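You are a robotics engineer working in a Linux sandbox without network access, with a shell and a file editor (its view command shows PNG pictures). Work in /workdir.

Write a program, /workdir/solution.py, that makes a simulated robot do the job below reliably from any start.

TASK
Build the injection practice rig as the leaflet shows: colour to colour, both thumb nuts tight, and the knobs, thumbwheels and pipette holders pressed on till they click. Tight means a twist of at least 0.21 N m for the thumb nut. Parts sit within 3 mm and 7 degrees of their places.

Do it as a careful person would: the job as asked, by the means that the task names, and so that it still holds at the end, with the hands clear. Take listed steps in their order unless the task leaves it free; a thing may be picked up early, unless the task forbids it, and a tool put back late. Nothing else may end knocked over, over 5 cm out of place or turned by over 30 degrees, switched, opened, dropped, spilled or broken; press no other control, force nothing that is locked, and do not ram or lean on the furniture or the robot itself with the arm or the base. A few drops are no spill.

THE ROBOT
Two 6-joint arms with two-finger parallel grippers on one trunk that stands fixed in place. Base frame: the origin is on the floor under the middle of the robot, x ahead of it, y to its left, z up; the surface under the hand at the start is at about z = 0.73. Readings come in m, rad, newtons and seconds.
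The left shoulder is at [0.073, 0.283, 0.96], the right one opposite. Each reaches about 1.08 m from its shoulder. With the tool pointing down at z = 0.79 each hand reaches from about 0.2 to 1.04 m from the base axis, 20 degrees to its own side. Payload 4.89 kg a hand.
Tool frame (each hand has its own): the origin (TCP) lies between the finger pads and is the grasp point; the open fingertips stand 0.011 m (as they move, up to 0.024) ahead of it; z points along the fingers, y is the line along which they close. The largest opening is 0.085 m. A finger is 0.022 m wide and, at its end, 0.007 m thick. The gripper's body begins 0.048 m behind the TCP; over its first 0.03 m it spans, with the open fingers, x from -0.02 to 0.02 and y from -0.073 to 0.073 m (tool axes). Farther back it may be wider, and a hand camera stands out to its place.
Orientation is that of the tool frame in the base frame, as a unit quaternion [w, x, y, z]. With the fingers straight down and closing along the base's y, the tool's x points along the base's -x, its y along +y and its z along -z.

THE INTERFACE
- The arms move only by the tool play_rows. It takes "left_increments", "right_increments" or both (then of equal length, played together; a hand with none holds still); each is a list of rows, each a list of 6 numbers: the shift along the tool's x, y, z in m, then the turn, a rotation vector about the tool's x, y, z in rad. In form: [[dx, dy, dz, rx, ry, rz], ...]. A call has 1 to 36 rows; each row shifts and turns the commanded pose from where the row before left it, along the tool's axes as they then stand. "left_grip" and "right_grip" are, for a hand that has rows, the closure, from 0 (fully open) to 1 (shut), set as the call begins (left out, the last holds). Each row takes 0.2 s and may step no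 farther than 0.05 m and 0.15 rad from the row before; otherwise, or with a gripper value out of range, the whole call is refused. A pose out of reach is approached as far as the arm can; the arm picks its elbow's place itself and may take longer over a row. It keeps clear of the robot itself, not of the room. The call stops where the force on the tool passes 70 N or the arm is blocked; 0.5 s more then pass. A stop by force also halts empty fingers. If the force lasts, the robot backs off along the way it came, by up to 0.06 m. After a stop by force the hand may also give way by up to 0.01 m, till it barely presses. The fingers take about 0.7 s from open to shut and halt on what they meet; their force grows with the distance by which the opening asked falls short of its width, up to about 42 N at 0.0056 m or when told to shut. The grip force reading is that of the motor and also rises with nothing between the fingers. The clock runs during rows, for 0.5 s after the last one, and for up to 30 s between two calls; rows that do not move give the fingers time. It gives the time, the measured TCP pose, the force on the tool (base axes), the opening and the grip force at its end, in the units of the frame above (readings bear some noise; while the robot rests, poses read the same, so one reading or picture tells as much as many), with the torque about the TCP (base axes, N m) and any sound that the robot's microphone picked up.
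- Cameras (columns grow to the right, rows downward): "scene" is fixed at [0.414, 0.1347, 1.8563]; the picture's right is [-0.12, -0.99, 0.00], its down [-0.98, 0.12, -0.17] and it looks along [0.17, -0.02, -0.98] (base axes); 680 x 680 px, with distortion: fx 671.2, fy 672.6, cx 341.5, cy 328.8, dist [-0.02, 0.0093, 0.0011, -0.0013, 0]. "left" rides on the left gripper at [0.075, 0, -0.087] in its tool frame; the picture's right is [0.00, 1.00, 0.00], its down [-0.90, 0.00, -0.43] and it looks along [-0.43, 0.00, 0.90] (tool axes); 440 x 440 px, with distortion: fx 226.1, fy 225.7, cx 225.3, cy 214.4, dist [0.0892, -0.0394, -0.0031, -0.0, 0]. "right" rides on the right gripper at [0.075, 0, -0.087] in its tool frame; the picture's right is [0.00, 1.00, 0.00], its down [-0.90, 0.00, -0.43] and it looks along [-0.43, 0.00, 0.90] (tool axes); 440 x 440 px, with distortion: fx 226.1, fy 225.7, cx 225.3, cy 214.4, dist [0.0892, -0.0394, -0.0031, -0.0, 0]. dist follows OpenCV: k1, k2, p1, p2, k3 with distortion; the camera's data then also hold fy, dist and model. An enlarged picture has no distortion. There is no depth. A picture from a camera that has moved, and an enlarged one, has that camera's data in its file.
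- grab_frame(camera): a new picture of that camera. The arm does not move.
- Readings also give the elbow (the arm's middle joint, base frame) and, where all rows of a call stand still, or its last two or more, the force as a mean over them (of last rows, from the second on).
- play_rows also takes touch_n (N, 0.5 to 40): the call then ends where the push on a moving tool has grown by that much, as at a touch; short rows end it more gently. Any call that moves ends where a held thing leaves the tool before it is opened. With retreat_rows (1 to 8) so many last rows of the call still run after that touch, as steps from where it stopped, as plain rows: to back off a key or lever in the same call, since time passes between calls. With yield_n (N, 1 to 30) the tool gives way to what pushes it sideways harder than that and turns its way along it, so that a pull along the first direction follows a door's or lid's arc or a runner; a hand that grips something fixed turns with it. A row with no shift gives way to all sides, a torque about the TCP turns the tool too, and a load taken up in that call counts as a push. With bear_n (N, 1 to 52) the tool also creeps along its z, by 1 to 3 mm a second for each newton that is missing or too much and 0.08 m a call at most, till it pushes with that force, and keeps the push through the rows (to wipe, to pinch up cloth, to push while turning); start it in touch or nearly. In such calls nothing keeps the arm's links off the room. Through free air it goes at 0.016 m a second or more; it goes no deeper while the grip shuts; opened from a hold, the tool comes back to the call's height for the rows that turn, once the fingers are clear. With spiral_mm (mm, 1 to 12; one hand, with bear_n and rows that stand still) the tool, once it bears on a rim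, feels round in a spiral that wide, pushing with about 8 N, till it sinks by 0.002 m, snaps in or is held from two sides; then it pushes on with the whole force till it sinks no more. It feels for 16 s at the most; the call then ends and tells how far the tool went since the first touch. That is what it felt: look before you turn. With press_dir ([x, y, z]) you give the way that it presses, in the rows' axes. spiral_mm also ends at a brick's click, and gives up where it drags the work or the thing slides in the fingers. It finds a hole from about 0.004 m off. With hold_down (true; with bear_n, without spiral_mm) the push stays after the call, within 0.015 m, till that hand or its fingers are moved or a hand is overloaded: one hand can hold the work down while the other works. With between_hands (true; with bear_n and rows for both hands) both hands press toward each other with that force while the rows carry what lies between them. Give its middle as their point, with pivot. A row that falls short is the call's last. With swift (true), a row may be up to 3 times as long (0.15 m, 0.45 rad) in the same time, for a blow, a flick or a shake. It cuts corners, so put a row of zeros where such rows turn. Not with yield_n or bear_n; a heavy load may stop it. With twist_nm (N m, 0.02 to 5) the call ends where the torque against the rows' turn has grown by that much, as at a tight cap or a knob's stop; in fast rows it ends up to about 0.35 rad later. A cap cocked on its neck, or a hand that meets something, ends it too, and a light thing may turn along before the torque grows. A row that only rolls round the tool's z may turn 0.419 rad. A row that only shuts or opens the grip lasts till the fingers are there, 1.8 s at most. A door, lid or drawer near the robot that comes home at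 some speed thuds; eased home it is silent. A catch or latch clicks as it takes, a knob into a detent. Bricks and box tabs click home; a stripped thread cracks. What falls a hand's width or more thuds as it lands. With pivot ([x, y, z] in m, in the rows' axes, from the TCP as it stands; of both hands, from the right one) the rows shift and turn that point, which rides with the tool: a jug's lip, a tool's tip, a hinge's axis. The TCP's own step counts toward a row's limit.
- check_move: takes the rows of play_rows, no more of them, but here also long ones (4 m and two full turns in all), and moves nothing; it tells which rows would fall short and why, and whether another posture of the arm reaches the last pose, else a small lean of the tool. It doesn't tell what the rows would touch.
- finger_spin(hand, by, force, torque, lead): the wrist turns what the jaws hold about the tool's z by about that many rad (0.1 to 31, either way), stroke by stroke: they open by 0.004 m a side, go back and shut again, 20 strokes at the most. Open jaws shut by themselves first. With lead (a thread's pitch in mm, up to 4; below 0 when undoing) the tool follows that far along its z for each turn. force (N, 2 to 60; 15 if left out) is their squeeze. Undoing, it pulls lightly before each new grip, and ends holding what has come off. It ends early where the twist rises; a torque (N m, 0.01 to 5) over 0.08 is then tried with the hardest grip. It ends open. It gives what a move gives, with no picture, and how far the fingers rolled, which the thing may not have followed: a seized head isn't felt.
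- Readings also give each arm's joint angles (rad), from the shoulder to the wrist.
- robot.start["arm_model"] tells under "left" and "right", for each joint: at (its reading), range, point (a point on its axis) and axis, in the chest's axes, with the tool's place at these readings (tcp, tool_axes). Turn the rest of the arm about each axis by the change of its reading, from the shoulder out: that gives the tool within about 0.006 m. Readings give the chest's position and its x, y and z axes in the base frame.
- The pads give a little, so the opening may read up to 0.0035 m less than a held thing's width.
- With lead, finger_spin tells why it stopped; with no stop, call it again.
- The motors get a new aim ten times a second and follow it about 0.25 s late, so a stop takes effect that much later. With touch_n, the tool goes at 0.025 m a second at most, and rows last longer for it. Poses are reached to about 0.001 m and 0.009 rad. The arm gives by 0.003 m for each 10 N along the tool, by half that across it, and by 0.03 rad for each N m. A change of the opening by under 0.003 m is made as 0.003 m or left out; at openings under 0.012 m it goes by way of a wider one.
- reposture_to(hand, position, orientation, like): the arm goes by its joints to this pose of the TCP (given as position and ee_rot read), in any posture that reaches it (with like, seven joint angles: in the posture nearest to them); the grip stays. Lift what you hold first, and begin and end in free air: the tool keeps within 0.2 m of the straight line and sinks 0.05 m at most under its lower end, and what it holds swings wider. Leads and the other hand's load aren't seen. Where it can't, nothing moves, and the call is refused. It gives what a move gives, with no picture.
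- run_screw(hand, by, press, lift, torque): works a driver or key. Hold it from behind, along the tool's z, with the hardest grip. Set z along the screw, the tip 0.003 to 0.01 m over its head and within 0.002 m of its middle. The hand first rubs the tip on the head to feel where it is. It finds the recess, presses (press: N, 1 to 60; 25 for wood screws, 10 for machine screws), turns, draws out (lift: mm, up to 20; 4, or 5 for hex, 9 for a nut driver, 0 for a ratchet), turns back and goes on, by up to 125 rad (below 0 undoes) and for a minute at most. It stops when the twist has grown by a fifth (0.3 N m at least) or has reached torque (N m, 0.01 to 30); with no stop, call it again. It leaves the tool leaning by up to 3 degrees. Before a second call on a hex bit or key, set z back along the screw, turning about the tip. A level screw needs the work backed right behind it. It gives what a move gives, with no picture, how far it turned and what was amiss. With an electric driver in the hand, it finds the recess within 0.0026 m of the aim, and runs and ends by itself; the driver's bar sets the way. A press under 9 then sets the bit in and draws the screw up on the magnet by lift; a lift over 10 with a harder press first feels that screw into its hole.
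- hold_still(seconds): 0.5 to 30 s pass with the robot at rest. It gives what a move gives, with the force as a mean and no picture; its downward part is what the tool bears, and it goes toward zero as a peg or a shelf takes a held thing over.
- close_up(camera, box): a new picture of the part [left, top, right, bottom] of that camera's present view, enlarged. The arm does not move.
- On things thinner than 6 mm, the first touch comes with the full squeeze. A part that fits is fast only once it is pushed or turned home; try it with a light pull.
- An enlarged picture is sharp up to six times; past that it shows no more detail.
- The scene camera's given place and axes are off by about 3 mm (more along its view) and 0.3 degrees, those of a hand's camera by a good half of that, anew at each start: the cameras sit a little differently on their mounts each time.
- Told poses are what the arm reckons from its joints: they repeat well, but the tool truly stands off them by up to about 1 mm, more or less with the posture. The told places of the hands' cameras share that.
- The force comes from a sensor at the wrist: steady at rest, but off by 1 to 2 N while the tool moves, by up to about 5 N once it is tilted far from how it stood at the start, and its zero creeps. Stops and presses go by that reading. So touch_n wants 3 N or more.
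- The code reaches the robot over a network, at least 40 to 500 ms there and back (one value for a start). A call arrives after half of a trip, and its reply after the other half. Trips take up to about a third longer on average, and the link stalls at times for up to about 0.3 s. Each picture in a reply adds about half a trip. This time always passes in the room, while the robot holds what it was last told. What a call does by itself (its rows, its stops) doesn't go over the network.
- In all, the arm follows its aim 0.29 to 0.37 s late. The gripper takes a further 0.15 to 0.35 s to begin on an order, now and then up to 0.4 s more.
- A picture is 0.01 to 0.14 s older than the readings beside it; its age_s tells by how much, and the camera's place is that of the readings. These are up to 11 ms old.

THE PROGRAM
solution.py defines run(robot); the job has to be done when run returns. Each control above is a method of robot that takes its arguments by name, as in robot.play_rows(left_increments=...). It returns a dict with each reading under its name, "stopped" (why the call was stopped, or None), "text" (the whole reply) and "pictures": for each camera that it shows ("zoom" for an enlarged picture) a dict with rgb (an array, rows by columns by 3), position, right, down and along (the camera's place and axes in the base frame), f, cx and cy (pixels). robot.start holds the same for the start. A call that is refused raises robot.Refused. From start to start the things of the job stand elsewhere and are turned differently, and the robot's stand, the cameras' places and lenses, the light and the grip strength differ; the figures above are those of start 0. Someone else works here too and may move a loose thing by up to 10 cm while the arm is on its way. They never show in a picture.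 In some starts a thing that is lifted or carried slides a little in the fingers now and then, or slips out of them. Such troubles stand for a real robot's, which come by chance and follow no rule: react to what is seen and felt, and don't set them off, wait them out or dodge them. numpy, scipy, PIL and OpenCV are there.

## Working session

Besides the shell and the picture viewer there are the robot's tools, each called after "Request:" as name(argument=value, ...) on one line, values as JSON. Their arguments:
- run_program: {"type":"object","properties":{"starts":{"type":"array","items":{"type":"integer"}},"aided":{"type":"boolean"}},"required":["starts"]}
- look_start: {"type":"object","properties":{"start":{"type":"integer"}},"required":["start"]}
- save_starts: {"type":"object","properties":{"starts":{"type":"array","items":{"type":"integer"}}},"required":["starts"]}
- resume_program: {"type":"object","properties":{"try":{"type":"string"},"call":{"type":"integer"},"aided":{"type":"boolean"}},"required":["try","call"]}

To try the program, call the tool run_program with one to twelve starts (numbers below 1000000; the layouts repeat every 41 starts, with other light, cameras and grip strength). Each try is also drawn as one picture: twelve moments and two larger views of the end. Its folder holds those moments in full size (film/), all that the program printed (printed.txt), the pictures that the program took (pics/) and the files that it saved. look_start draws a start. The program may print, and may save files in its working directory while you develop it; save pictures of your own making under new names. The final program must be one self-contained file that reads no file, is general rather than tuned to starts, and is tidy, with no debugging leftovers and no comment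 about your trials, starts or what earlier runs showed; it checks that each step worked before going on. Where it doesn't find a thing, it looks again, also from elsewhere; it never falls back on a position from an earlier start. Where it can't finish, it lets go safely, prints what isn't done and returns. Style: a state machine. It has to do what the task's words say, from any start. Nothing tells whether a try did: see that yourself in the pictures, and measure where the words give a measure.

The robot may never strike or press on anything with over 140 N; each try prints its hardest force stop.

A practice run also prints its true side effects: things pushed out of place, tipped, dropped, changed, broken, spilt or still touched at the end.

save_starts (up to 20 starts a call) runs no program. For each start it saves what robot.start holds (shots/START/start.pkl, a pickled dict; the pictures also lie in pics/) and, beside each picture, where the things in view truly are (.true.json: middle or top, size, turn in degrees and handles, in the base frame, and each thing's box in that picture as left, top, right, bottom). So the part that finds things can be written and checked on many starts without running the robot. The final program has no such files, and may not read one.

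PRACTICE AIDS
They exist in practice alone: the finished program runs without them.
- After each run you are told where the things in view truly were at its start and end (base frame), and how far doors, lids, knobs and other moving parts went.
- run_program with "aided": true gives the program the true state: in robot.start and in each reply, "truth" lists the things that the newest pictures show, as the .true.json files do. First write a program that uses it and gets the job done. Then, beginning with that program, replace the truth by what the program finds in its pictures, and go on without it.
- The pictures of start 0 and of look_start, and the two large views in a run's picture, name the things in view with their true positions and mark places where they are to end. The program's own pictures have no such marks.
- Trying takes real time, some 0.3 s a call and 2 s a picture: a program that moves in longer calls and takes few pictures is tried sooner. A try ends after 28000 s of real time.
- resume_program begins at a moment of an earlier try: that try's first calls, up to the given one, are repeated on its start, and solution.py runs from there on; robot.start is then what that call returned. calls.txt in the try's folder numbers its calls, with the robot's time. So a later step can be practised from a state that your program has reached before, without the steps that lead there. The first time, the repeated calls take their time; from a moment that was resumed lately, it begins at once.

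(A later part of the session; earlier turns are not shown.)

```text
truly, at the end (base frame, m): injection rig base middle [0.488, 0.253, 0.776], turned -10.0 degrees; riser block middle [0.653, 0.593, 0.737], turned 74.0 degrees; teal coarse drive middle [0.525, 0.58, 0.745], turned -130.0 degrees; fine drive middle [0.548, 0.469, 0.739], turned 150.0 degrees; gold holder arm middle [0.769, 0.463, 0.74], turned 172.0 degrees; teal injector barrel middle [0.654, 0.497, 0.757], turned -101.0 degrees; riser block middle [0.549, -0.093, 0.737], turned 36.0 degrees; red coarse drive middle [0.676, 0.073, 0.745], turned -162.0 degrees; fine drive middle [0.764, 0.063, 0.739], turned 166.0 degrees; gold holder arm middle [0.48, 0.087, 0.74], turned 60.0 degrees; red injector barrel middle [0.909, -0.062, 0.757], turned 162.0 degrees; round stage insert middle [0.866, 0.482, 0.737], turned 103.0 degrees; practice dish middle [0.55, 0.054, 0.736], turned -165.0 degrees; thumb nut middle [0.87, 0.596, 0.738], turned 11.0 degrees; blue drive knob middle [0.822, 0.576, 0.739], turned 106.0 degrees; black injector thumbwheel middle [0.638, 0.414, 0.738], turned -142.0 degrees
3838446,  1.33116162]), array([ 0.37916875, -0.12412949,  1.33116162]), np.float64(0.45184449309749136)) [0.438, 0.063, 0.0, 1.644, 1.71, 1.569, 0.438] [0.081, -0.4029, 1.3841]
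left None [-0.2  0.  -0.4  0.   2.  -0. ] (array([0.35328584, 0.45248396, 1.26624571]), array([0.73726369, 0.49517289, 1.33259829]), array([0.75129652, 0.36895055, 1.33259829]), np.float64(0.11072059870385899)) [-0.12, 0.763, 0.0, 0.641, 1.401, 1.571, -0.119] [0.352, 0.448, 1.2671]
right None [-0.6  0.7 -0.1 -2.  -2.  -0. ] (array([ 0.34901121, -0.33660945,  1.26060375]), array([ 0.71931931, -0.2295595 ,  1.33185136]), array([ 0.68404986, -0.10755513,  1.33185136]), np.float64(0.2814134793605298)) [0.272, 0.782, 0.0, 0.609, 1.393, 1.569, 0.272] [0.347, -0.333, 1.2619]
left None [-0.2 -0.4  0.6  0.   0.  -0. ] (array([0.05056651, 0.42013101, 1.38509074]), array([0.39127334, 0.41196082, 1.1914    ]), array([0.38822874, 0.28499732, 1.1914    ]), np.float64(-0.02397552144941445)) [0.009, -0.028, 0.0, 2.114, 2.086, 1.571, 0.009] [0.0479, 0.4132, 1.3851]
right None [-0.3  1.   0.8 -4.  -2.  -0. ] (array([-0.04212908, -0.41829097,  1.37269301]), array([ 0.34758699, -0.42518058,  1.33100468]), array([ 0.34983181, -0.29820042,  1.33100468]), np.float64(-0.017672800027537714)) [-0.035, -0.25, 0.0, 1.923, 1.677, 1.567, -0.035] [-0.0442, -0.409, 1.372]
left None [-0.5  0.5  0.6  2.8  0.5 -3.6] (array([0.05141637, 0.42010563, 1.38510917]), array([0.39227419, 0.41212576, 1.19167631]), array([0.38930178, 0.28516055, 1.19167631]), np.float64(1.1947682125596386)) [0.007, -0.026, 0.0, 2.112, 2.084, 1.571, -1.211] [0.0489, 0.4129, 1.385]
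right None [ 0.1  0.9  0.6 -2.   0.  -0. ] (array([-0.04196539, -0.41839549,  1.37273403]), array([ 0.34779537, -0.42489818,  1.33140285]), array([ 0.34991391, -0.29791585,  1.33140285]), np.float64(-0.016682276871033245)) [-0.035, -0.25, 0.0, 1.923, 1.676, 1.569, -0.035] [-0.0442, -0.409, 1.372]
left None [ 0.1 -0.8  0.5 -2.8  0.5 -0.9] (array([0.05156703, 0.42010883, 1.38511226]), array([0.39247482, 0.41186252, 1.19177867]), array([0.38940368, 0.28489966, 1.19177867]), np.float64(-1.2467838502797783)) [0.009, -0.026, 0.0, 2.112, 2.084, 1.573, 1.232] [0.0489, 0.4129, 1.385]
right None [ 0.1  0.9  0.6 -2.   0.  -0. ] (array([-0.04196539, -0.41839549,  1.37273403]), array([ 0.34779537, -0.42489818,  1.33140285]), array([ 0.34991391, -0.29791585,  1.33140285]), np.float64(-0.016682276871033245)) [-0.035, -0.25, 0.0, 1.923, 1.676, 1.569, -0.035] [-0.0442, -0.409, 1.372]

start 21: the program ran to its end; ended at 22 s after 35 calls; force stops 0; side effects: none; picture: runs/007_start21/film.png
truly, at the start (base frame, m): injection rig base middle [0.551, 0.158, 0.776], turned -179.0 degrees; riser block middle [0.593, 0.462, 0.737], turned 170.0 degrees; teal coarse drive middle [0.685, 0.415, 0.745], turned -53.0 degrees; fine drive middle [0.505, 0.412, 0.739], turned 137.0 degrees; gold holder arm middle [0.515, 0.295, 0.74], turned 126.0 degrees; teal injector barrel middle [0.678, 0.276, 0.757], turned -96.0 degrees; riser block middle [0.509, 0.019, 0.737], turned 13.0 degrees; red coarse drive middle [0.521, -0.286, 0.745], turned 39.0 degrees; fine drive middle [0.737, 0.025, 0.739], turned -3.0 degrees; gold holder arm middle [0.651, -0.125, 0.74], turned -158.0 degrees; red injector barrel middle [0.571, -0.182, 0.757], turned -82.0 degrees;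 round stage insert middle [0.809, 0.319, 0.737], turned -31.0 degrees; practice dish middle [0.651, 0.033, 0.736], turned -20.0 degrees; thumb nut middle [0.769, 0.453, 0.738], turned -83.0 degrees; blue drive knob middle [0.976, 0.452, 0.739], turned -176.0 degrees; black injector thumbwheel middle [0.594, 0.314, 0.738], turned -84.0 degrees
truly, at the end (base frame, m): injection rig base middle [0.551, 0.158, 0.776], turned -179.0 degrees; riser block middle [0.593, 0.462, 0.737], turned 170.0 degrees; teal coarse drive middle [0.685, 0.415, 0.745], turned -53.0 degrees; fine drive middle [0.505, 0.412, 0.739], turned 137.0 degrees; gold holder arm middle [0.515, 0.295, 0.74], turned 126.0 degrees; teal injector barrel middle [0.678, 0.276, 0.757], turned -96.0 degrees; riser block middle [0.509, 0.019, 0.737], turned 13.0 degrees; red coarse drive middle [0.521, -0.286, 0.745], turned 39.0 degrees; fine drive middle [0.737, 0.025, 0.739], turned -3.0 degrees; gold holder arm middle [0.651, -0.125, 0.74], turned -158.0 degrees; red injector barrel middle [0.571, -0.182, 0.757], turned -82.0 degrees; round stage insert middle [0.809, 0.319, 0.737], turned -31.0 degrees; practice dish middle [0.651, 0.033, 0.736], turned -20.0 degrees; thumb nut middle [0.769, 0.453, 0.738], turned -83.0 degrees; blue drive knob middle [0.976, 0.452, 0.739], turned -176.0 degrees; black injector thumbwheel middle [0.594, 0.314, 0.738], turned -84.0 degrees
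28689,  1.3321    ]), array([ 0.37999736, -0.12398355,  1.3321    ]), np.float64(0.44896632568225153)) [0.438, 0.063, 0.0, 1.642, 1.703, 1.571, 0.436] [0.081, -0.4021, 1.384]
left None [ 0.  -0.4  1.6  2.   2.  -2. ] (array([0.35269066, 0.45252727, 1.26662517]), array([0.73706389, 0.49525801, 1.33061973]), array([0.75109602, 0.36903559, 1.33061973]), np.float64(0.1087172414223079)) [-0.119, 0.761, 0.0, 0.648, 1.407, 1.571, -0.117] [0.3519, 0.4481, 1.2681]
right None [ 0.1 -0.5  0.   0.   2.  -2. ] (array([ 0.34908305, -0.33681242,  1.26042253]), array([ 0.7194185 , -0.23020647,  1.33219177]), array([ 0.68428652, -0.10816244,  1.33219177]), np.float64(0.2782847298312689)) [0.271, 0.782, 0.0, 0.609, 1.389, 1.569, 0.269] [0.3471, -0.333, 1.2619]
left None [ 0.3 -0.6  0.   0.   0.  -2. ] (array([0.14066233, 0.40311249, 1.37705266]), array([0.47888268, 0.33221461, 1.192     ]), array([0.45282718, 0.20791614, 1.192     ]), np.float64(-0.20862858481981492)) [0.194, 0.19, 0.0, 1.871, 2.063, 1.571, 0.195] [0.1382, 0.3979, 1.3769]
right None [ 0.6  0.7  0.5 -2.   0.  -2. ] (array([-0.04259389, -0.41820533,  1.37250241]), array([ 0.34719665, -0.42501728,  1.33150321]), array([ 0.34941575, -0.29803667,  1.33150321]), np.float64(-0.019474195147778272)) [-0.035, -0.25, 0.0, 1.923, 1.674, 1.569, -0.037] [-0.0451, -0.4092, 1.372]
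left None [-0.5 -0.2  0.   1.6 -1.1 -1.9] (array([0.1409261 , 0.40315372, 1.37700328]), array([0.47929419, 0.33262893, 1.19207819]), array([0.45338093, 0.20830073, 1.19207819]), np.float64(1.0143303601788856)) [0.192, 0.192, 0.0, 1.869, 2.061, 1.569, -1.028] [0.1382, 0.3979, 1.3769]
right None [ 0.7  0.6  0.6 -2.   2.  -2. ] (array([-0.04223923, -0.41818701,  1.37259048]), array([ 0.34755087, -0.42509233,  1.33160274]), array([ 0.34980038, -0.29811225,  1.33160274]), np.float64(-0.01971560967980514)) [-0.035, -0.25, 0.0, 1.923, 1.672, 1.569, -0.037] [-0.0451, -0.4092, 1.372]
left None [ 0.7 -0.2  0.  -2.8  0.5 -0.9] (array([0.14141519, 0.40295242, 1.37689997]), array([0.47986097, 0.33199789, 1.19228169]), array([0.45380217, 0.20770011, 1.19228169]), np.float64(-1.4292537668317542)) [0.194, 0.192, 0.0, 1.869, 2.059, 1.571, 1.415] [0.1382, 0.3979, 1.3769]
right None [ 0.7  0.6  0.7 -2.   2.  -2. ] (array([-0.04222843, -0.4181872 ,  1.37259316]), array([ 0.34755087, -0.42509233,  1.33150274]), array([ 0.34980038, -0.29811225,  1.33150274]), np.float64(-0.01971560967980514)) [-0.035, -0.25, 0.0, 1.923, 1.672, 1.569, -0.037] [-0.0451, -0.4092, 1.372]

start 22: the program ran to its end; ended at 17 s after 35 calls; force stops 0; side effects: none; picture: runs/007_start22/film.png
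truly, at the start (base frame, m): injection rig base middle [0.657, 0.311, 0.776], turned -88.0 degrees; riser block middle [0.511, 0.427, 0.737], turned 55.0 degrees; teal coarse drive middle [0.697, 0.635, 0.745], turned 94.0 degrees; fine drive middle [0.746, 0.561, 0.739], turned 2.0 degrees; gold holder arm middle [0.63, 0.52, 0.74], turned 27.0 degrees; teal injector barrel middle [0.886, 0.683, 0.757], turned -57.0 degrees; riser block middle [0.779, 0.113, 0.737], turned 61.0 degrees; red coarse drive middle [0.685, -0.022, 0.745], turned -118.0 degrees; fine drive middle [0.594, -0.032, 0.739], turned -38.0 degrees; gold holder arm middle [0.537, 0.321, 0.74], turned 108.0 degrees; red injector barrel middle [0.487, 0.223, 0.757], turned 69.0 degrees; round stage insert middle [0.583, 0.626, 0.737], turned 84.0 degrees; practice dish middle [0.672, 0.076, 0.736], turned -12.0 degrees; thumb nut middle [0.51, 0.678, 0.738], turned 106.0 degrees; blue drive knob middle [0.451, 0.645, 0.739], turned -115.0 degrees; black injector thumbwheel middle [0.808, 0.628, 0.738], turned 114.0 degrees
truly, at the end (base frame, m): injection rig base middle [0.657, 0.311, 0.776], turned -88.0 degrees; riser block middle [0.511, 0.427, 0.737], turned 55.0 degrees; teal coarse drive middle [0.697, 0.635, 0.745], turned 94.0 degrees; fine drive middle [0.746, 0.561, 0.739], turned 2.0 degrees; gold holder arm middle [0.63, 0.52, 0.74], turned 27.0 degrees; teal injector barrel middle [0.886, 0.683, 0.757], turned -57.0 degrees; riser block middle [0.779, 0.113, 0.737], turned 61.0 degrees; red coarse drive middle [0.685, -0.022, 0.745], turned -118.0 degrees; fine drive middle [0.594, -0.032, 0.739], turned -38.0 degrees; gold holder arm middle [0.537, 0.321, 0.74], turned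 108.0 degrees; red injector barrel middle [0.487, 0.223, 0.757], turned 69.0 degrees; round stage insert middle [0.583, 0.626, 0.737], turned 84.0 degrees; practice dish middle [0.672, 0.076, 0.736], turned -12.0 degrees; thumb nut middle [0.51, 0.678, 0.738], turned 106.0 degrees; blue drive knob middle [0.451, 0.645, 0.739], turned -115.0 degrees; black injector thumbwheel middle [0.808, 0.628, 0.738], turned 114.0 degrees
, -0.23769092,  1.33259172]), array([ 0.38040666, -0.12341965,  1.33259172]), np.float64(0.45154429087785797)) [0.438, 0.065, 0.0, 1.639, 1.702, 1.569, 0.44] [0.0819, -0.4019, 1.384]
left None [-0.1  1.   0.3  0.   2.  -0. ] (array([0.35303418, 0.45292066, 1.26596337]), array([0.73703519, 0.4960462 , 1.33189827]), array([0.75120892, 0.3698396 , 1.33189827]), np.float64(0.1118369521190351)) [-0.12, 0.761, 0.0, 0.646, 1.405, 1.571, -0.12] [0.3519, 0.448, 1.2681]
right None [-0.2  0.3  0.3 -2.   2.  -0. ] (array([ 0.34951192, -0.33656565,  1.25964754]), array([ 0.7197498 , -0.22990375,  1.33183585]), array([ 0.68459223, -0.10786709,  1.33183585]), np.float64(0.2804931692909721)) [0.272, 0.782, 0.0, 0.607, 1.389, 1.569, 0.272] [0.3472, -0.333, 1.261]
left None [ 0.   0.3 -0.2  0.   0.  -0. ] (array([0.19520972, 0.43104099, 1.36273363]), array([0.54700265, 0.45974654, 1.1922    ]), array([0.55733126, 0.33316724, 1.1922    ]), np.float64(0.08141750304361003)) [-0.093, 0.321, 0.0, 1.7, 2.021, 1.571, -0.093] [0.1939, 0.4261, 1.3632]
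right None [ 1.1  0.9  0.  -2.   0.   2. ] (array([-0.0431058 , -0.41825174,  1.37232481]), array([ 0.34675872, -0.42486871,  1.33200271]), array([ 0.34891392, -0.29788699,  1.33200271]), np.float64(-0.014970891794802954)) [-0.035, -0.251, 0.0, 1.923, 1.672, 1.569, -0.035] [-0.0451, -0.4089, 1.3721]
left None [ 0.3  0.2 -0.3  1.6 -1.1  3.7] (array([0.19537919, 0.43116215, 1.36267331]), array([0.54728793, 0.46015596, 1.19242759]), array([0.55771614, 0.33358483, 1.19242759]), np.float64(1.307590195981586)) [-0.094, 0.321, 0.0, 1.7, 2.019, 1.569, -1.318] [0.195, 0.4261, 1.3631]
right None [ 0.6  1.1 -0.1 -2.   0.  -0. ] (array([-0.04253706, -0.41831652,  1.37246674]), array([ 0.34732663, -0.42472365,  1.3321028 ]), array([ 0.3494135 , -0.29774079,  1.3321028 ]), np.float64(-0.01643282511013603)) [-0.035, -0.25, 0.0, 1.922, 1.672, 1.569, -0.033] [-0.044, -0.4091, 1.372]
left None [-0.3  0.  -0.4  0.   0.  -0.9] (array([0.19521404, 0.43103946, 1.36273222]), array([0.54710429, 0.45974806, 1.1924    ]), array([0.55743115, 0.33316862, 1.1924    ]), np.float64(-1.1411950265100257)) [-0.093, 0.321, 0.0, 1.7, 2.021, 1.573, 1.131] [0.1951, 0.4249, 1.3631]
right None [ 0.6  1.1 -0.1 -2.   0.  -0. ] (array([-0.04253706, -0.41831652,  1.37246674]), array([ 0.34732663, -0.42472365,  1.3321028 ]), array([ 0.3494135 , -0.29774079,  1.3321028 ]), np.float64(-0.01643282511013603)) [-0.035, -0.25, 0.0, 1.922, 1.672, 1.569, -0.033] [-0.044, -0.4091, 1.372]
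```

```bash
cd /workdir; ls -ld --time-style=full-iso runs/007*
```

```text
drwxr-xr-x 4 agent agent 4096 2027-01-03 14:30:07.354632702 +0000 runs/007_start0
drwxr-xr-x 4 agent agent 4096 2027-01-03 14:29:10.686635247 +0000 runs/007_start1
drwxr-xr-x 4 agent agent 4096 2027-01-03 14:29:31.874634295 +0000 runs/007_start10
drwxr-xr-x 4 agent agent 4096 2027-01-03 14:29:33.714634212 +0000 runs/007_start12
drwxr-xr-x 4 agent agent 4096 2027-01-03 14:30:01.602632960 +0000 runs/007_start13
drwxr-xr-x 4 agent agent 4096 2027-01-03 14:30:00.478633011 +0000 runs/007_start14
drwxr-xr-x 4 agent agent 4096 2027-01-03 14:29:56.998633167 +0000 runs/007_start16
drwxr-xr-x 4 agent agent 4096 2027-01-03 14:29:27.566634489 +0000 runs/007_start19
drwxr-xr-x 4 agent agent 4096 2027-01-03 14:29:07.910635371 +0000 runs/007_start21
drwxr-xr-x 4 agent agent 4096 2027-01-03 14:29:28.506634446 +0000 runs/007_start22
drwxr-xr-x 4 agent agent 4096 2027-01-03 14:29:04.250635536 +0000 runs/007_start3
drwxr-xr-x 4 agent agent 4096 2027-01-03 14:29:20.822634791 +0000 runs/007_start5
```

```bash
cd /workdir && ls -la . src dev runs | head -100 && cat src/10_geom.py src/20_shape.py
```

```text
.:
total 44
drwxr-xr-x  9 agent agent 4096 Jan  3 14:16 .
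drwxr-xr-x 22 root  root  4096 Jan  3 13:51 ..
drwxr-xr-x  2 agent agent 4096 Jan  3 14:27 dev
drwxr-xr-x  2 agent agent 4096 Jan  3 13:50 pics
drwxr-xr-x 19 agent agent 4096 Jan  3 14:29 runs
drwxr-xr-x 28 agent agent 4096 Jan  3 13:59 shots
-rw-r--r--  1 agent agent 8156 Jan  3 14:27 solution.py
drwxr-xr-x  2 agent agent 4096 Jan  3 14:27 src
drwxr-xr-x  3 agent agent 4096 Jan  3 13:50 start0
drwxr-xr-x  2 agent agent 4096 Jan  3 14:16 tmp

dev:
total 44
drwxr-xr-x 2 agent agent 4096 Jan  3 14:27 .
drwxr-xr-x 9 agent agent 4096 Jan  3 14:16 ..
-rw-r--r-- 1 agent agent  809 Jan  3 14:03 cam0.py
-rw-r--r-- 1 agent agent 2195 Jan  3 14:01 lib0.py
-rw-r--r-- 1 agent agent 2004 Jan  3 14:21 m_base.py
-rw-r--r-- 1 agent agent  975 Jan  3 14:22 m_holder.py
-rw-r--r-- 1 agent agent 3527 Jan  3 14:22 m_parts.py
-rw-r--r-- 1 agent agent 4935 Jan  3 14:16 measure.py
-rw-r--r-- 1 agent agent 1181 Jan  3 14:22 tri.py
-rw-r--r-- 1 agent agent 1438 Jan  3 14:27 x_survey.py

runs:
total 76
drwxr-xr-x 19 agent agent 4096 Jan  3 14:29 .
drwxr-xr-x  9 agent agent 4096 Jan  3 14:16 ..
drwxr-xr-x  4 agent agent 4096 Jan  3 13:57 002_start0
drwxr-xr-x  4 agent agent 4096 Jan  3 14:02 004_start5
drwxr-xr-x  4 agent agent 4096 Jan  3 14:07 005_start5
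drwxr-xr-x  4 agent agent 4096 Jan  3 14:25 006_start5
drwxr-xr-x  4 agent agent 4096 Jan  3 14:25 006_start8
drwxr-xr-x  4 agent agent 4096 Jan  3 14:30 007_start0
drwxr-xr-x  4 agent agent 4096 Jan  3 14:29 007_start1
drwxr-xr-x  4 agent agent 4096 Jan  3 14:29 007_start10
drwxr-xr-x  4 agent agent 4096 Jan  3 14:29 007_start12
drwxr-xr-x  4 agent agent 4096 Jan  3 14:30 007_start13
drwxr-xr-x  4 agent agent 4096 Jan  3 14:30 007_start14
drwxr-xr-x  4 agent agent 4096 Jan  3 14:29 007_start16
drwxr-xr-x  4 agent agent 4096 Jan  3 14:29 007_start19
drwxr-xr-x  4 agent agent 4096 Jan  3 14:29 007_start21
drwxr-xr-x  4 agent agent 4096 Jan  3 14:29 007_start22
drwxr-xr-x  4 agent agent 4096 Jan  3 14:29 007_start3
drwxr-xr-x  4 agent agent 4096 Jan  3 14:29 007_start5

src:
total 28
drwxr-xr-x 2 agent agent 4096 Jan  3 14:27 .
drwxr-xr-x 9 agent agent 4096 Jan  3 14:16 ..
-rw-r--r-- 1 agent agent 1301 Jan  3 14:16 10_geom.py
-rw-r--r-- 1 agent agent 4500 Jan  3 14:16 20_shape.py
-rw-r--r-- 1 agent agent 5417 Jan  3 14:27 40_arm.py
import itertools

import cv2
import numpy as np
from scipy.spatial.transform import Rotation

MM = 0.001
DEG = np.pi / 180
BENCH_Z = 0.73
inv = np.linalg.inv
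norm = np.linalg.norm


# ---------------------------------------------------------------- poses (4 x 4 matrices)

def pose(x=0.0, y=0.0, z=0.0, yaw=0.0):
    c, s = np.cos(yaw), np.sin(yaw)
    return np.array([[c, -s, 0, x], [s, c, 0, y], [0, 0, 1, z], [0, 0, 0, 1.0]])


def twist(six):
    """The pose that a shift and a rotation vector stand for."""
    out = np.eye(4)
    out[:3, :3] = cv2.Rodrigues(np.array(six[3:], float))[0]
    out[:3, 3] = six[:3]
    return out


def untwist(frame):
    return np.r_[frame[:3, 3], Rotation.from_matrix(frame[:3, :3]).as_rotvec()]


def pitch(angle):
    return twist([0, 0, 0, 0, angle, 0])


def raised(frame, height):
    return pose(z=height) @ frame


def apply(frame, points):
    return np.asarray(points) @ frame[:3, :3].T + frame[:3, 3]


def yaw_of(frame):
    return np.arctan2(frame[1, 0], frame[0, 0])


def wrap(angle):
    return (angle + np.pi) % (2 * np.pi) - np.pi


def apart(a, b):
    """Level distance between two poses."""
    return norm(a[:2, 3] - b[:2, 3])


def lean_of(frame):
    return np.arccos(np.clip(frame[2, 2], -1, 1))


DOWN = np.diag([1.0, -1.0, -1.0, 1.0])


# ---------------------------------------------------------------- shapes

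class Shape:
    """A rigid thing as edges, round rods, solids and coloured spots. It is built in mm, with z up from its foot."""

    def __init__(self, step=2.0):
        self.step = step
        self.points, self.tangents = np.zeros((0, 3)), np.zeros((0, 3))
        self.marks = np.zeros(0, int)
        self.rods, self.boxes, self.drums, self.spots = [], [], [], []

    def add(self, points, tangents, mark):
        self.points = np.vstack([self.points, points * MM])
        self.tangents = np.vstack([self.tangents, tangents])
        self.marks = np.r_[self.marks, [mark] * len(points)].astype(int)

    def along(self, a, b):
        a, b = np.array(a, float), np.array(b, float)
        count = max(2, int(norm(b - a) / self.step + 0.37))
        return a + np.outer((np.arange(count) + 0.5) / count, b - a), (b - a) / norm(b - a)

    def line(self, a, b, mark=0):
        points, way = self.along(a, b)
        self.add(points, np.tile(way, (len(points), 1)), mark)

    def rectangle(self, x0, x1, y0, y1, z, mark=0):
        corners = [(x0, y0, z), (x1, y0, z), (x1, y1, z), (x0, y1, z)]
        for a, b in zip(corners, corners[1:] + corners[:1]):
            self.line(a, b, mark)

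    def circle(self, x, y, z, radius, mark=0):
        count = max(20, int(2 * np.pi * radius / self.step + 0.37))
        a = np.arange(count) * 2 * np.pi / count
        self.add(np.c_[x + radius * np.cos(a), y + radius * np.sin(a), z + 0 * a],
                 np.c_[-np.sin(a), np.cos(a), 0 * a], mark)

    def rod(self, a, b, radius):
        points, way = self.along(a, b)
        self.rods.append((points * MM, way, radius * MM))

    def box(self, x0, x1, y0, y1, z0, z1):
        self.boxes.append(np.sort([[x0, y0, z0], [x1, y1, z1]], axis=0) * MM)

    def drum(self, x, y, radius, z0, z1):
        self.drums.append(np.array([x, y, radius, z0, z1]) * MM)

    def spot(self, colour, points):
        self.spots.append((colour, np.array(points, float) * MM))

    def outline(self, eye):
        """Edge points, their tangents and their marks, as seen from a place in the shape's own frame."""
        points, tangents, marks = [self.points], [self.tangents], [self.marks]
        for axis, way, radius in self.rods:
            out = eye - axis[0]
            out = out - way * (out @ way)
            near = min(radius / max(norm(out), 1e-6), 1.0)
            out /= max(norm(out), 1e-6)
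            for side in (1, -1):
                points.append(axis + radius * (near * out + side * np.sqrt(1 - near ** 2) * np.cross(way, out)))
                tangents.append(np.tile(way, (len(axis), 1)))
                marks.append(np.zeros(len(axis), int))
        points, tangents, marks = np.vstack(points), np.vstack(tangents), np.concatenate(marks)
        return points, tangents, marks

    def hides(self, eye, points, grow):
        """Which of the points lie behind one of the solids, these grown by so much."""
        ray = points - eye
        ray[np.abs(ray) < 1e-9] = 1e-9
        hidden = np.zeros(len(points), bool)
        for low, high in self.boxes:
            a, b = (low - grow - eye) / ray, (high + grow - eye) / ray
            hidden |= np.maximum(np.minimum(a, b).max(1), 0) < np.minimum(np.maximum(a, b).min(1), 1)
        for x, y, radius, z0, z1 in self.drums:
            off = eye[:2] - (x, y)
            square = (ray[:, :2] ** 2).sum(1)
            middle = -ray[:, :2] @ off / square
            half = np.sqrt(np.maximum(middle ** 2 - (off @ off - (radius + grow) ** 2) / square, 0))
            a, b = (z0 - grow - eye[2]) / ray[:, 2], (z1 + grow - eye[2]) / ray[:, 2]
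            hidden |= (np.maximum(np.maximum(middle - half, np.minimum(a, b)), 0)
                       < np.minimum(np.minimum(middle + half, np.maximum(a, b)), 1))
        return hidden

    def distance(self, points):
        """How far each point is from the solids; below zero inside."""
        gaps = [np.full(len(points), 1.0)]
        for low, high in self.boxes:
            out = np.maximum(low - points, points - high)
            gaps.append(norm(np.maximum(out, 0), axis=1) + np.minimum(out.max(1), 0))
        for x, y, radius, z0, z1 in self.drums:
            out = np.c_[norm(points[:, :2] - (x, y), axis=1) - radius, np.maximum(z0 - points[:, 2], points[:, 2] - z1)]
            gaps.append(norm(np.maximum(out, 0), axis=1) + np.minimum(out.max(1), 0))
        return np.min(gaps, axis=0)
```

```bash
cd /workdir && cat src/40_arm.py dev/x_survey.py dev/measure.py
```

```text
# ---------------------------------------------------------------- the arms

UPPER_ARM, FOREARM, WRIST_SIDE, WRIST_LINK, TOOL_LENGTH = 0.425, 0.392, 0.127, 0.100, 0.242
FULL_OPENING = 0.0853


def fingertip(opening):
    """How far the fingertips stand ahead of the TCP: they swing forward as they shut."""
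    return np.sqrt(0.0575 ** 2 - (0.037 - (0.085 - opening) / 2) ** 2) - 0.033


def tool_pose(position, yaw, tilt=0.0):
    """A tool that points down with its camera on the side given by yaw, then tilted about its closing line."""
    return pose(*position, yaw) @ DOWN @ pitch(tilt)


def tool_angles(tool):
    yaw = np.arctan2(tool[0, 1], -tool[1, 1])
    level = pose(yaw=-yaw) @ tool
    return yaw, np.arctan2(level[0, 2], -level[2, 2])


class Arm:
    """One arm with its gripper and camera: what it can reach, where it was told to be, and what it last read."""

    def __init__(self, robot, name):
        self.robot, self.name = robot, name
        self.side = 1 if name == "left" else -1
        start = robot.start
        self.shoulder = np.array(start["chest position"]) + start["arm_model"][name]["point"][0]
        self.roll_limit = start["arm_model"][name]["range"][-1][1]
        self.read(start)
        self.aim = self.tool.copy()
        self.lens = start["pictures"][name]
        self.mount = inv(self.tool) @ camera_pose(self.lens)
        self.correction = np.eye(4)
        self.bench_colour = np.median(self.lens["rgb"][:220].reshape(-1, 3), axis=0)
        self.calibrated = False

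    def read(self, reply):
        w, x, y, z = reply[self.name + "_ee_rot"]
        self.tool = pose(*reply[self.name + "_position"])
        self.tool[:3, :3] = Rotation.from_quat([x, y, z, w]).as_matrix()
        self.force = np.array(reply[self.name + "_wrist_force"])
        self.torque = np.array(reply[self.name + "_ft_torque"])
        self.opening = reply[self.name + "_width"]

    def posture(self, tool, spare=0.008):
        """Elbow, the two wrist points and the roll of the last joint for a tool pose; None out of reach."""
        centre = tool[:3, 3] - TOOL_LENGTH * tool[:3, 2]
        out = centre - self.shoulder
        level = norm(out[:2])
        if level < 0.28:
            return None
        pan = np.arctan2(out[1], out[0]) + self.side * np.arcsin(WRIST_SIDE / level)
        ahead, across = np.array([np.cos(pan), np.sin(pan), 0]), np.array([-np.sin(pan), np.cos(pan), 0])
        link = np.cross(tool[:3, 2], across)
        link /= norm(link)
        wrist = centre - WRIST_LINK * link + self.side * WRIST_SIDE * across
        span = norm(wrist - self.shoulder)
        if not 0.24 < span < UPPER_ARM + FOREARM - spare:
            return None
        rise = np.arcsin((wrist[2] - self.shoulder[2]) / span)
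        rise += np.arccos((UPPER_ARM ** 2 + span ** 2 - FOREARM ** 2) / (2 * UPPER_ARM * span))
        elbow = self.shoulder + UPPER_ARM * (np.cos(rise) * ahead + [0, 0, np.sin(rise)])
        roll = np.arctan2(np.cross(-link, tool[:3, 0]) @ tool[:3, 2], -link @ tool[:3, 0])
        if abs(roll) > self.roll_limit - 0.06:
            return None
        return elbow, wrist, centre - WRIST_LINK * link, roll

    def course(self, start, goal, step=0.048, turn=0.14):
        """Tool poses on the straight way to the goal, turning the way round that the wrist allows."""
        ends = []
        for tool in (start, goal):
            yaw, tilt = tool_angles(tool)
            out = tool[:3, 3] - TOOL_LENGTH * tool[:3, 2] - self.shoulder
            pan = np.arctan2(out[1], out[0]) + self.side * np.arcsin(min(WRIST_SIDE / norm(out[:2]), 1))
            posture = self.posture(tool, spare=0)
            middle = pan + np.pi - (posture[3] if posture else 0)
            yaw = middle + wrap(yaw - middle)
            rest = untwist(inv(tool_pose(tool[:3, 3], yaw, tilt)) @ tool)
            ends.append(np.r_[tool[:3, 3], yaw, tilt, rest])
        change = ends[1] - ends[0]
        count = int(max(norm(change[:3]) / step, (norm(change[3:5]) + norm(change[8:])) / turn)) + 1
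        places = [ends[0] + change * (i + 1) / count for i in range(count)]
        return [tool_pose(p[:3], p[3], p[4]) @ twist(p[5:]) for p in places]

    def rows(self, poses):
        poses = [self.aim] + list(poses)
        return [untwist(inv(a) @ b).tolist() for a, b in zip(poses, poses[1:])]

    def look(self, box, load=None):
        """An enlarged picture of a part of this hand's view."""
        picture = self.robot.close_up(camera=self.name, box=[int(v) for v in box])["pictures"]["zoom"]
        return View(picture, self, load)

    def look_at(self, points, load=None):
        """An enlarged picture that just holds these points, as far as the camera sees them."""
        lens, size = self.lens, self.lens["rgb"].shape[0]
        seen = apply(inv(self.tool @ self.mount @ self.correction), points)
        flat = np.clip(seen[:, :2] / np.maximum(seen[:, 2:], 0.01), -1.1, 1.1)
        square = (flat ** 2).sum(1, keepdims=True)
        pixels = flat * (1 + lens["dist"][0] * square + lens["dist"][1] * square ** 2) * lens["f"]
        pixels = np.clip(pixels + (lens["cx"], lens["cy"]), 0, size)
        low, high = pixels.min(0), pixels.max(0)
        side = int(np.clip((high - low).max(), size / 6 + 1, size))
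        corner = np.clip((low + high - side) / 2, 0, size - side).astype(int)
        return self.look([*corner, *(corner + side)], load)
import pickle
def camera_pose(picture):
    frame = pose(*picture["position"])
    frame[:3, :3] = Rotation.from_matrix(np.stack([picture[k] for k in ("right", "down", "along")], 1)).as_matrix()
    return frame
def run(robot):
    L,R=Arm(robot,'left'),Arm(robot,'right'); log=[]
    def both(gl,gr):
        rl=L.rows(L.course(L.aim,gl)); rr=R.rows(R.course(R.aim,gr)); n=max(len(rl),len(rr))+1
        r=robot.play_rows(left_increments=rl+[[0]*6]*(n-len(rl)),right_increments=rr+[[0]*6]*(n-len(rr)))
        L.read(r);R.read(r);L.aim=gl;R.aim=gr
        for a in (L,R): print(a.name,r['stopped'],(untwist(inv(a.aim)@a.tool)*1000).round(1),a.posture(a.tool),r[a.name+'_joint angles'],r[a.name+'_elbow'])
    def shots(a,tag,boxes):
        for b in boxes:
            r=robot.close_up(camera=a.name,box=b); log.append(dict(tag=tag,h=a.name,pic=r['pictures']['zoom'],tool=a.tool,box=b))
    boxes=[[x,y,x+160,y+160] for y in (0,120) for x in (0,140,280)]
    for xl,xr in ((0.47,0.47),(0.85,0.78)):
        both(tool_pose([xl,0.38,1.09],np.pi),tool_pose([xr,-0.08,1.09],np.pi))
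        for a in (L,R): shots(a,'survey',boxes)
    c=np.array(robot.start['truth'][0]['centre'])
    park=tool_pose([0.45,-0.3,1.09],np.pi)
    for yaw in (180,110,250):
        both(tool_pose([c[0],c[1]+0.03,0.95],yaw*DEG),park)
        shots(L,'calib',[[0,0,440,440],[100,30,350,280]])
    pickle.dump(dict(log=log,start=robot.start),open('log.pkl','wb'))
import sys,pickle
exec(open('/workdir/src/10_geom.py').read()); exec(open('/workdir/src/20_shape.py').read())
class V:
    def __init__(s,pic,hand='right',width=0.085):
        s.rgb=pic['rgb']; s.f=pic['f']; s.c=np.array([pic['cx'],pic['cy']]); s.full='dist' in pic
        if s.full:
            K=np.array([[pic['f'],0,pic['cx']],[0,pic['fy'],pic['cy']],[0,0,1]]); K2=K.copy();K2[1,1]=K[0,0]
            s.rgb=cv2.undistort(s.rgb,K,np.array(pic['dist'],float),None,K2)
        T=np.eye(4);T[:3,:3]=Rotation.from_matrix(np.stack([pic['right'],pic['down'],pic['along']],1)).as_matrix();T[:3,3]=pic['position'];s.told=T
        s.img=cv2.GaussianBlur(s.rgb.astype(np.float32),(0,0),0.7); s.hand=hand
    def proj(s,Xc): return Xc[:,:2]/Xc[:,2:]*s.f+s.c
MOUNT=np.eye(4);MOUNT[:3,:3]=Rotation.from_matrix(np.array([[0,1,0],[-0.903,0,-0.43],[-0.43,0,0.903]]).T).as_matrix();MOUNT[:3,3]=[0.074,0,-0.0875]
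def fingers(w):
    s=Shape(); tip=11+np.sqrt(57.5**2-(37-(85-w)/2)**2)-44
    for k in (1,-1):
        s.box(-12,12,k*w/2,k*(w/2+9),tip-20,tip); s.box(-14,14,k*w/2,k*(w/2+27),tip-55,tip-15); s.box(-20,20,k*w/4,k*(w/2+30),-80,tip-52)
    s.drum(0,0,38,-200,-62)
    return s
def seek(v,uv,n,reach):
    reach=int(np.ceil(reach)); st=np.arange(-reach-2,reach+3); t=np.c_[-n[:,1],n[:,0]]
    prof=0
    for k in (-1.5,0,1.5):
        g=(uv[:,None]+st[None,:,None]*n[:,None]+k*t[:,None]).astype(np.float32)
        prof=prof+cv2.remap(v.img,g[...,0],g[...,1],cv2.INTER_LINEAR,borderMode=cv2.BORDER_REPLICATE)/3
    g=norm(prof[:,2:]-prof[:,:-2],axis=2)/(prof.mean((1,2))[:,None]+25)
    a,b,c=g[:,:-2],g[:,1:-1],g[:,2:]
    val=np.where((b>=a)&(b>c),b/(b+0.15),0)*np.exp(-(st[2:-2]/(reach+1))**2)
    i=val.argmax(1);r=np.arange(len(i)); a,b,c=a[r,i],b[r,i],c[r,i]
    off=st[2:-2][i]+0.5*(a-c)/np.minimum(a-2*b+c,-1e-6)
    return np.where(val[r,i]>0,off,0),np.where(val[r,i]>0,b,0)
def measure(views,build,P,free,reaches=(3,2,1.5,1,0.7,0.5,0.5,0.4),sig=None,draw=None,block=None):
    """P: dict of params (mm/deg); includes x,y,z,yaw,cx..; build(P)->Shape"""
    P=dict(P);P0=dict(P); sig=sig or {}
    def tf(P,v,i):
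        C=v.told@twist(np.array([P.get(v.hand[0]+k,0)*u for k,u in zip(('cx','cy','cz','crx','cry','crz'),[MM]*3+[DEG]*3)]))
        O=pose(P['x']*MM+P.get('dx%d'%i,0)*MM,P['y']*MM+P.get('dy%d'%i,0)*MM,P['z']*MM+P.get('dz%d'%i,0)*MM)@twist([0,0,0,P.get('tx',0)*DEG,P.get('ty',0)*DEG,0])@pose(yaw=P['yaw']*DEG)
        return inv(C)@O
    def pr(P,sh,v,i):
        T=tf(P,v,i); eye=inv(T)[:3,3]; X,D,m=sh.outline(eye)
        o=np.array([P.get('pu',0),P.get('pv',0)])*(not v.full)+np.array([P.get('fu',0),P.get('fv',0)])*(v.f/226.1)
        Xc=apply(T,X); Xc[:,2]=np.maximum(Xc[:,2],1e-3)
        uv=(v.proj(Xc)-v.c)*(1+P.get('fs',0)/100)+v.c+o
        return uv,T,eye,X,D,Xc
    FG=fingers(85)
    for it,reach in enumerate(reaches):
        sh=build(P); Js=[];rs=[];ws=[];dr=[]
        pert=[]
        for k in free:
            Q=dict(P);Q[k]=Q.get(k,0)+1e-3; pert.append((Q,build(Q) if k in getattr(build,'dims',Q) else sh))
        for i,v in enumerate(views):
            uv,T,eye,X,D,Xc=pr(P,sh,v,i)
            t=v.proj(apply(T,X+D*1e-4))-v.proj(apply(T,X)); t/=norm(t,axis=1)[:,None]+1e-12; n=np.c_[-t[:,1],t[:,0]]
            H=v.rgb.shape[0]
            ok=~sh.hides(eye,X,-0.00015)&(uv>6).all(1)&(uv<H-7).all(1)&(Xc[:,2]>0.02)
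            if v.hand!='scene': ok&=~FG.hides(MOUNT[:3,3],apply(MOUNT,Xc),0.002)
            if ok.sum()<3: dr.append(None); continue
            px=v.f/np.median(Xc[ok,2])*MM
            rr=max(2,reach*px)
            off,s=seek(v,uv[ok],n[ok],rr)
            w=np.clip(s/0.12,0,1)**2*np.clip(1-(off/(rr+0.5))**2,0,1)**2*(s>0.03)/(0.5**2+(0.06*px)**2)
            J=np.stack([((pr(Q,q,v,i)[0][ok]-uv[ok])*n[ok]).sum(1)/1e-3 for Q,q in pert],1)
            Js.append(J);rs.append(off);ws.append(w);dr.append((uv[ok],n[ok],off,w))
        J=np.vstack(Js);r=np.concatenate(rs);w=np.concatenate(ws)
        pw=np.array([1/sig.get(k,sig.get(k[:2],3.))**2 for k in free]); d0=np.array([P0.get(k,0)-P.get(k,0) for k in free])
        A=J.T@(J*w[:,None])+np.diag(pw); dx=np.linalg.solve(A,J.T@(w*r)+pw*d0)
        for k,d in zip(free,dx): P[k]=P.get(k,0)+d
    sd=np.sqrt(np.diag(inv(A)))
    print('rms px',np.sqrt((w*r*r).sum()/w.sum()).round(3),' '.join(f'{k}={P[k]:.2f}({s:.2f})' for k,s in zip(free,sd)))
    if draw:
        ims=[]
        for v,d in zip(views,dr):
            im=cv2.resize(v.rgb[:,:,::-1],(660,660),interpolation=cv2.INTER_CUBIC); k=660/v.rgb.shape[0]
            if d:
                for p,n,o,w in zip(*d):
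                    q=(p+0.5)*k-0.5
                    cv2.circle(im,tuple((q*16).astype(int).tolist()),18,(0,255,0) if w>0.3*d[3].max() else (255,0,255),-1,cv2.LINE_AA,4)
            ims.append(im)
        while len(ims)%3: ims.append(ims[0]*0)
        cv2.imwrite(draw,np.vstack([np.hstack(ims[i:i+3]) for i in range(0,len(ims),3)]))
    return P
```

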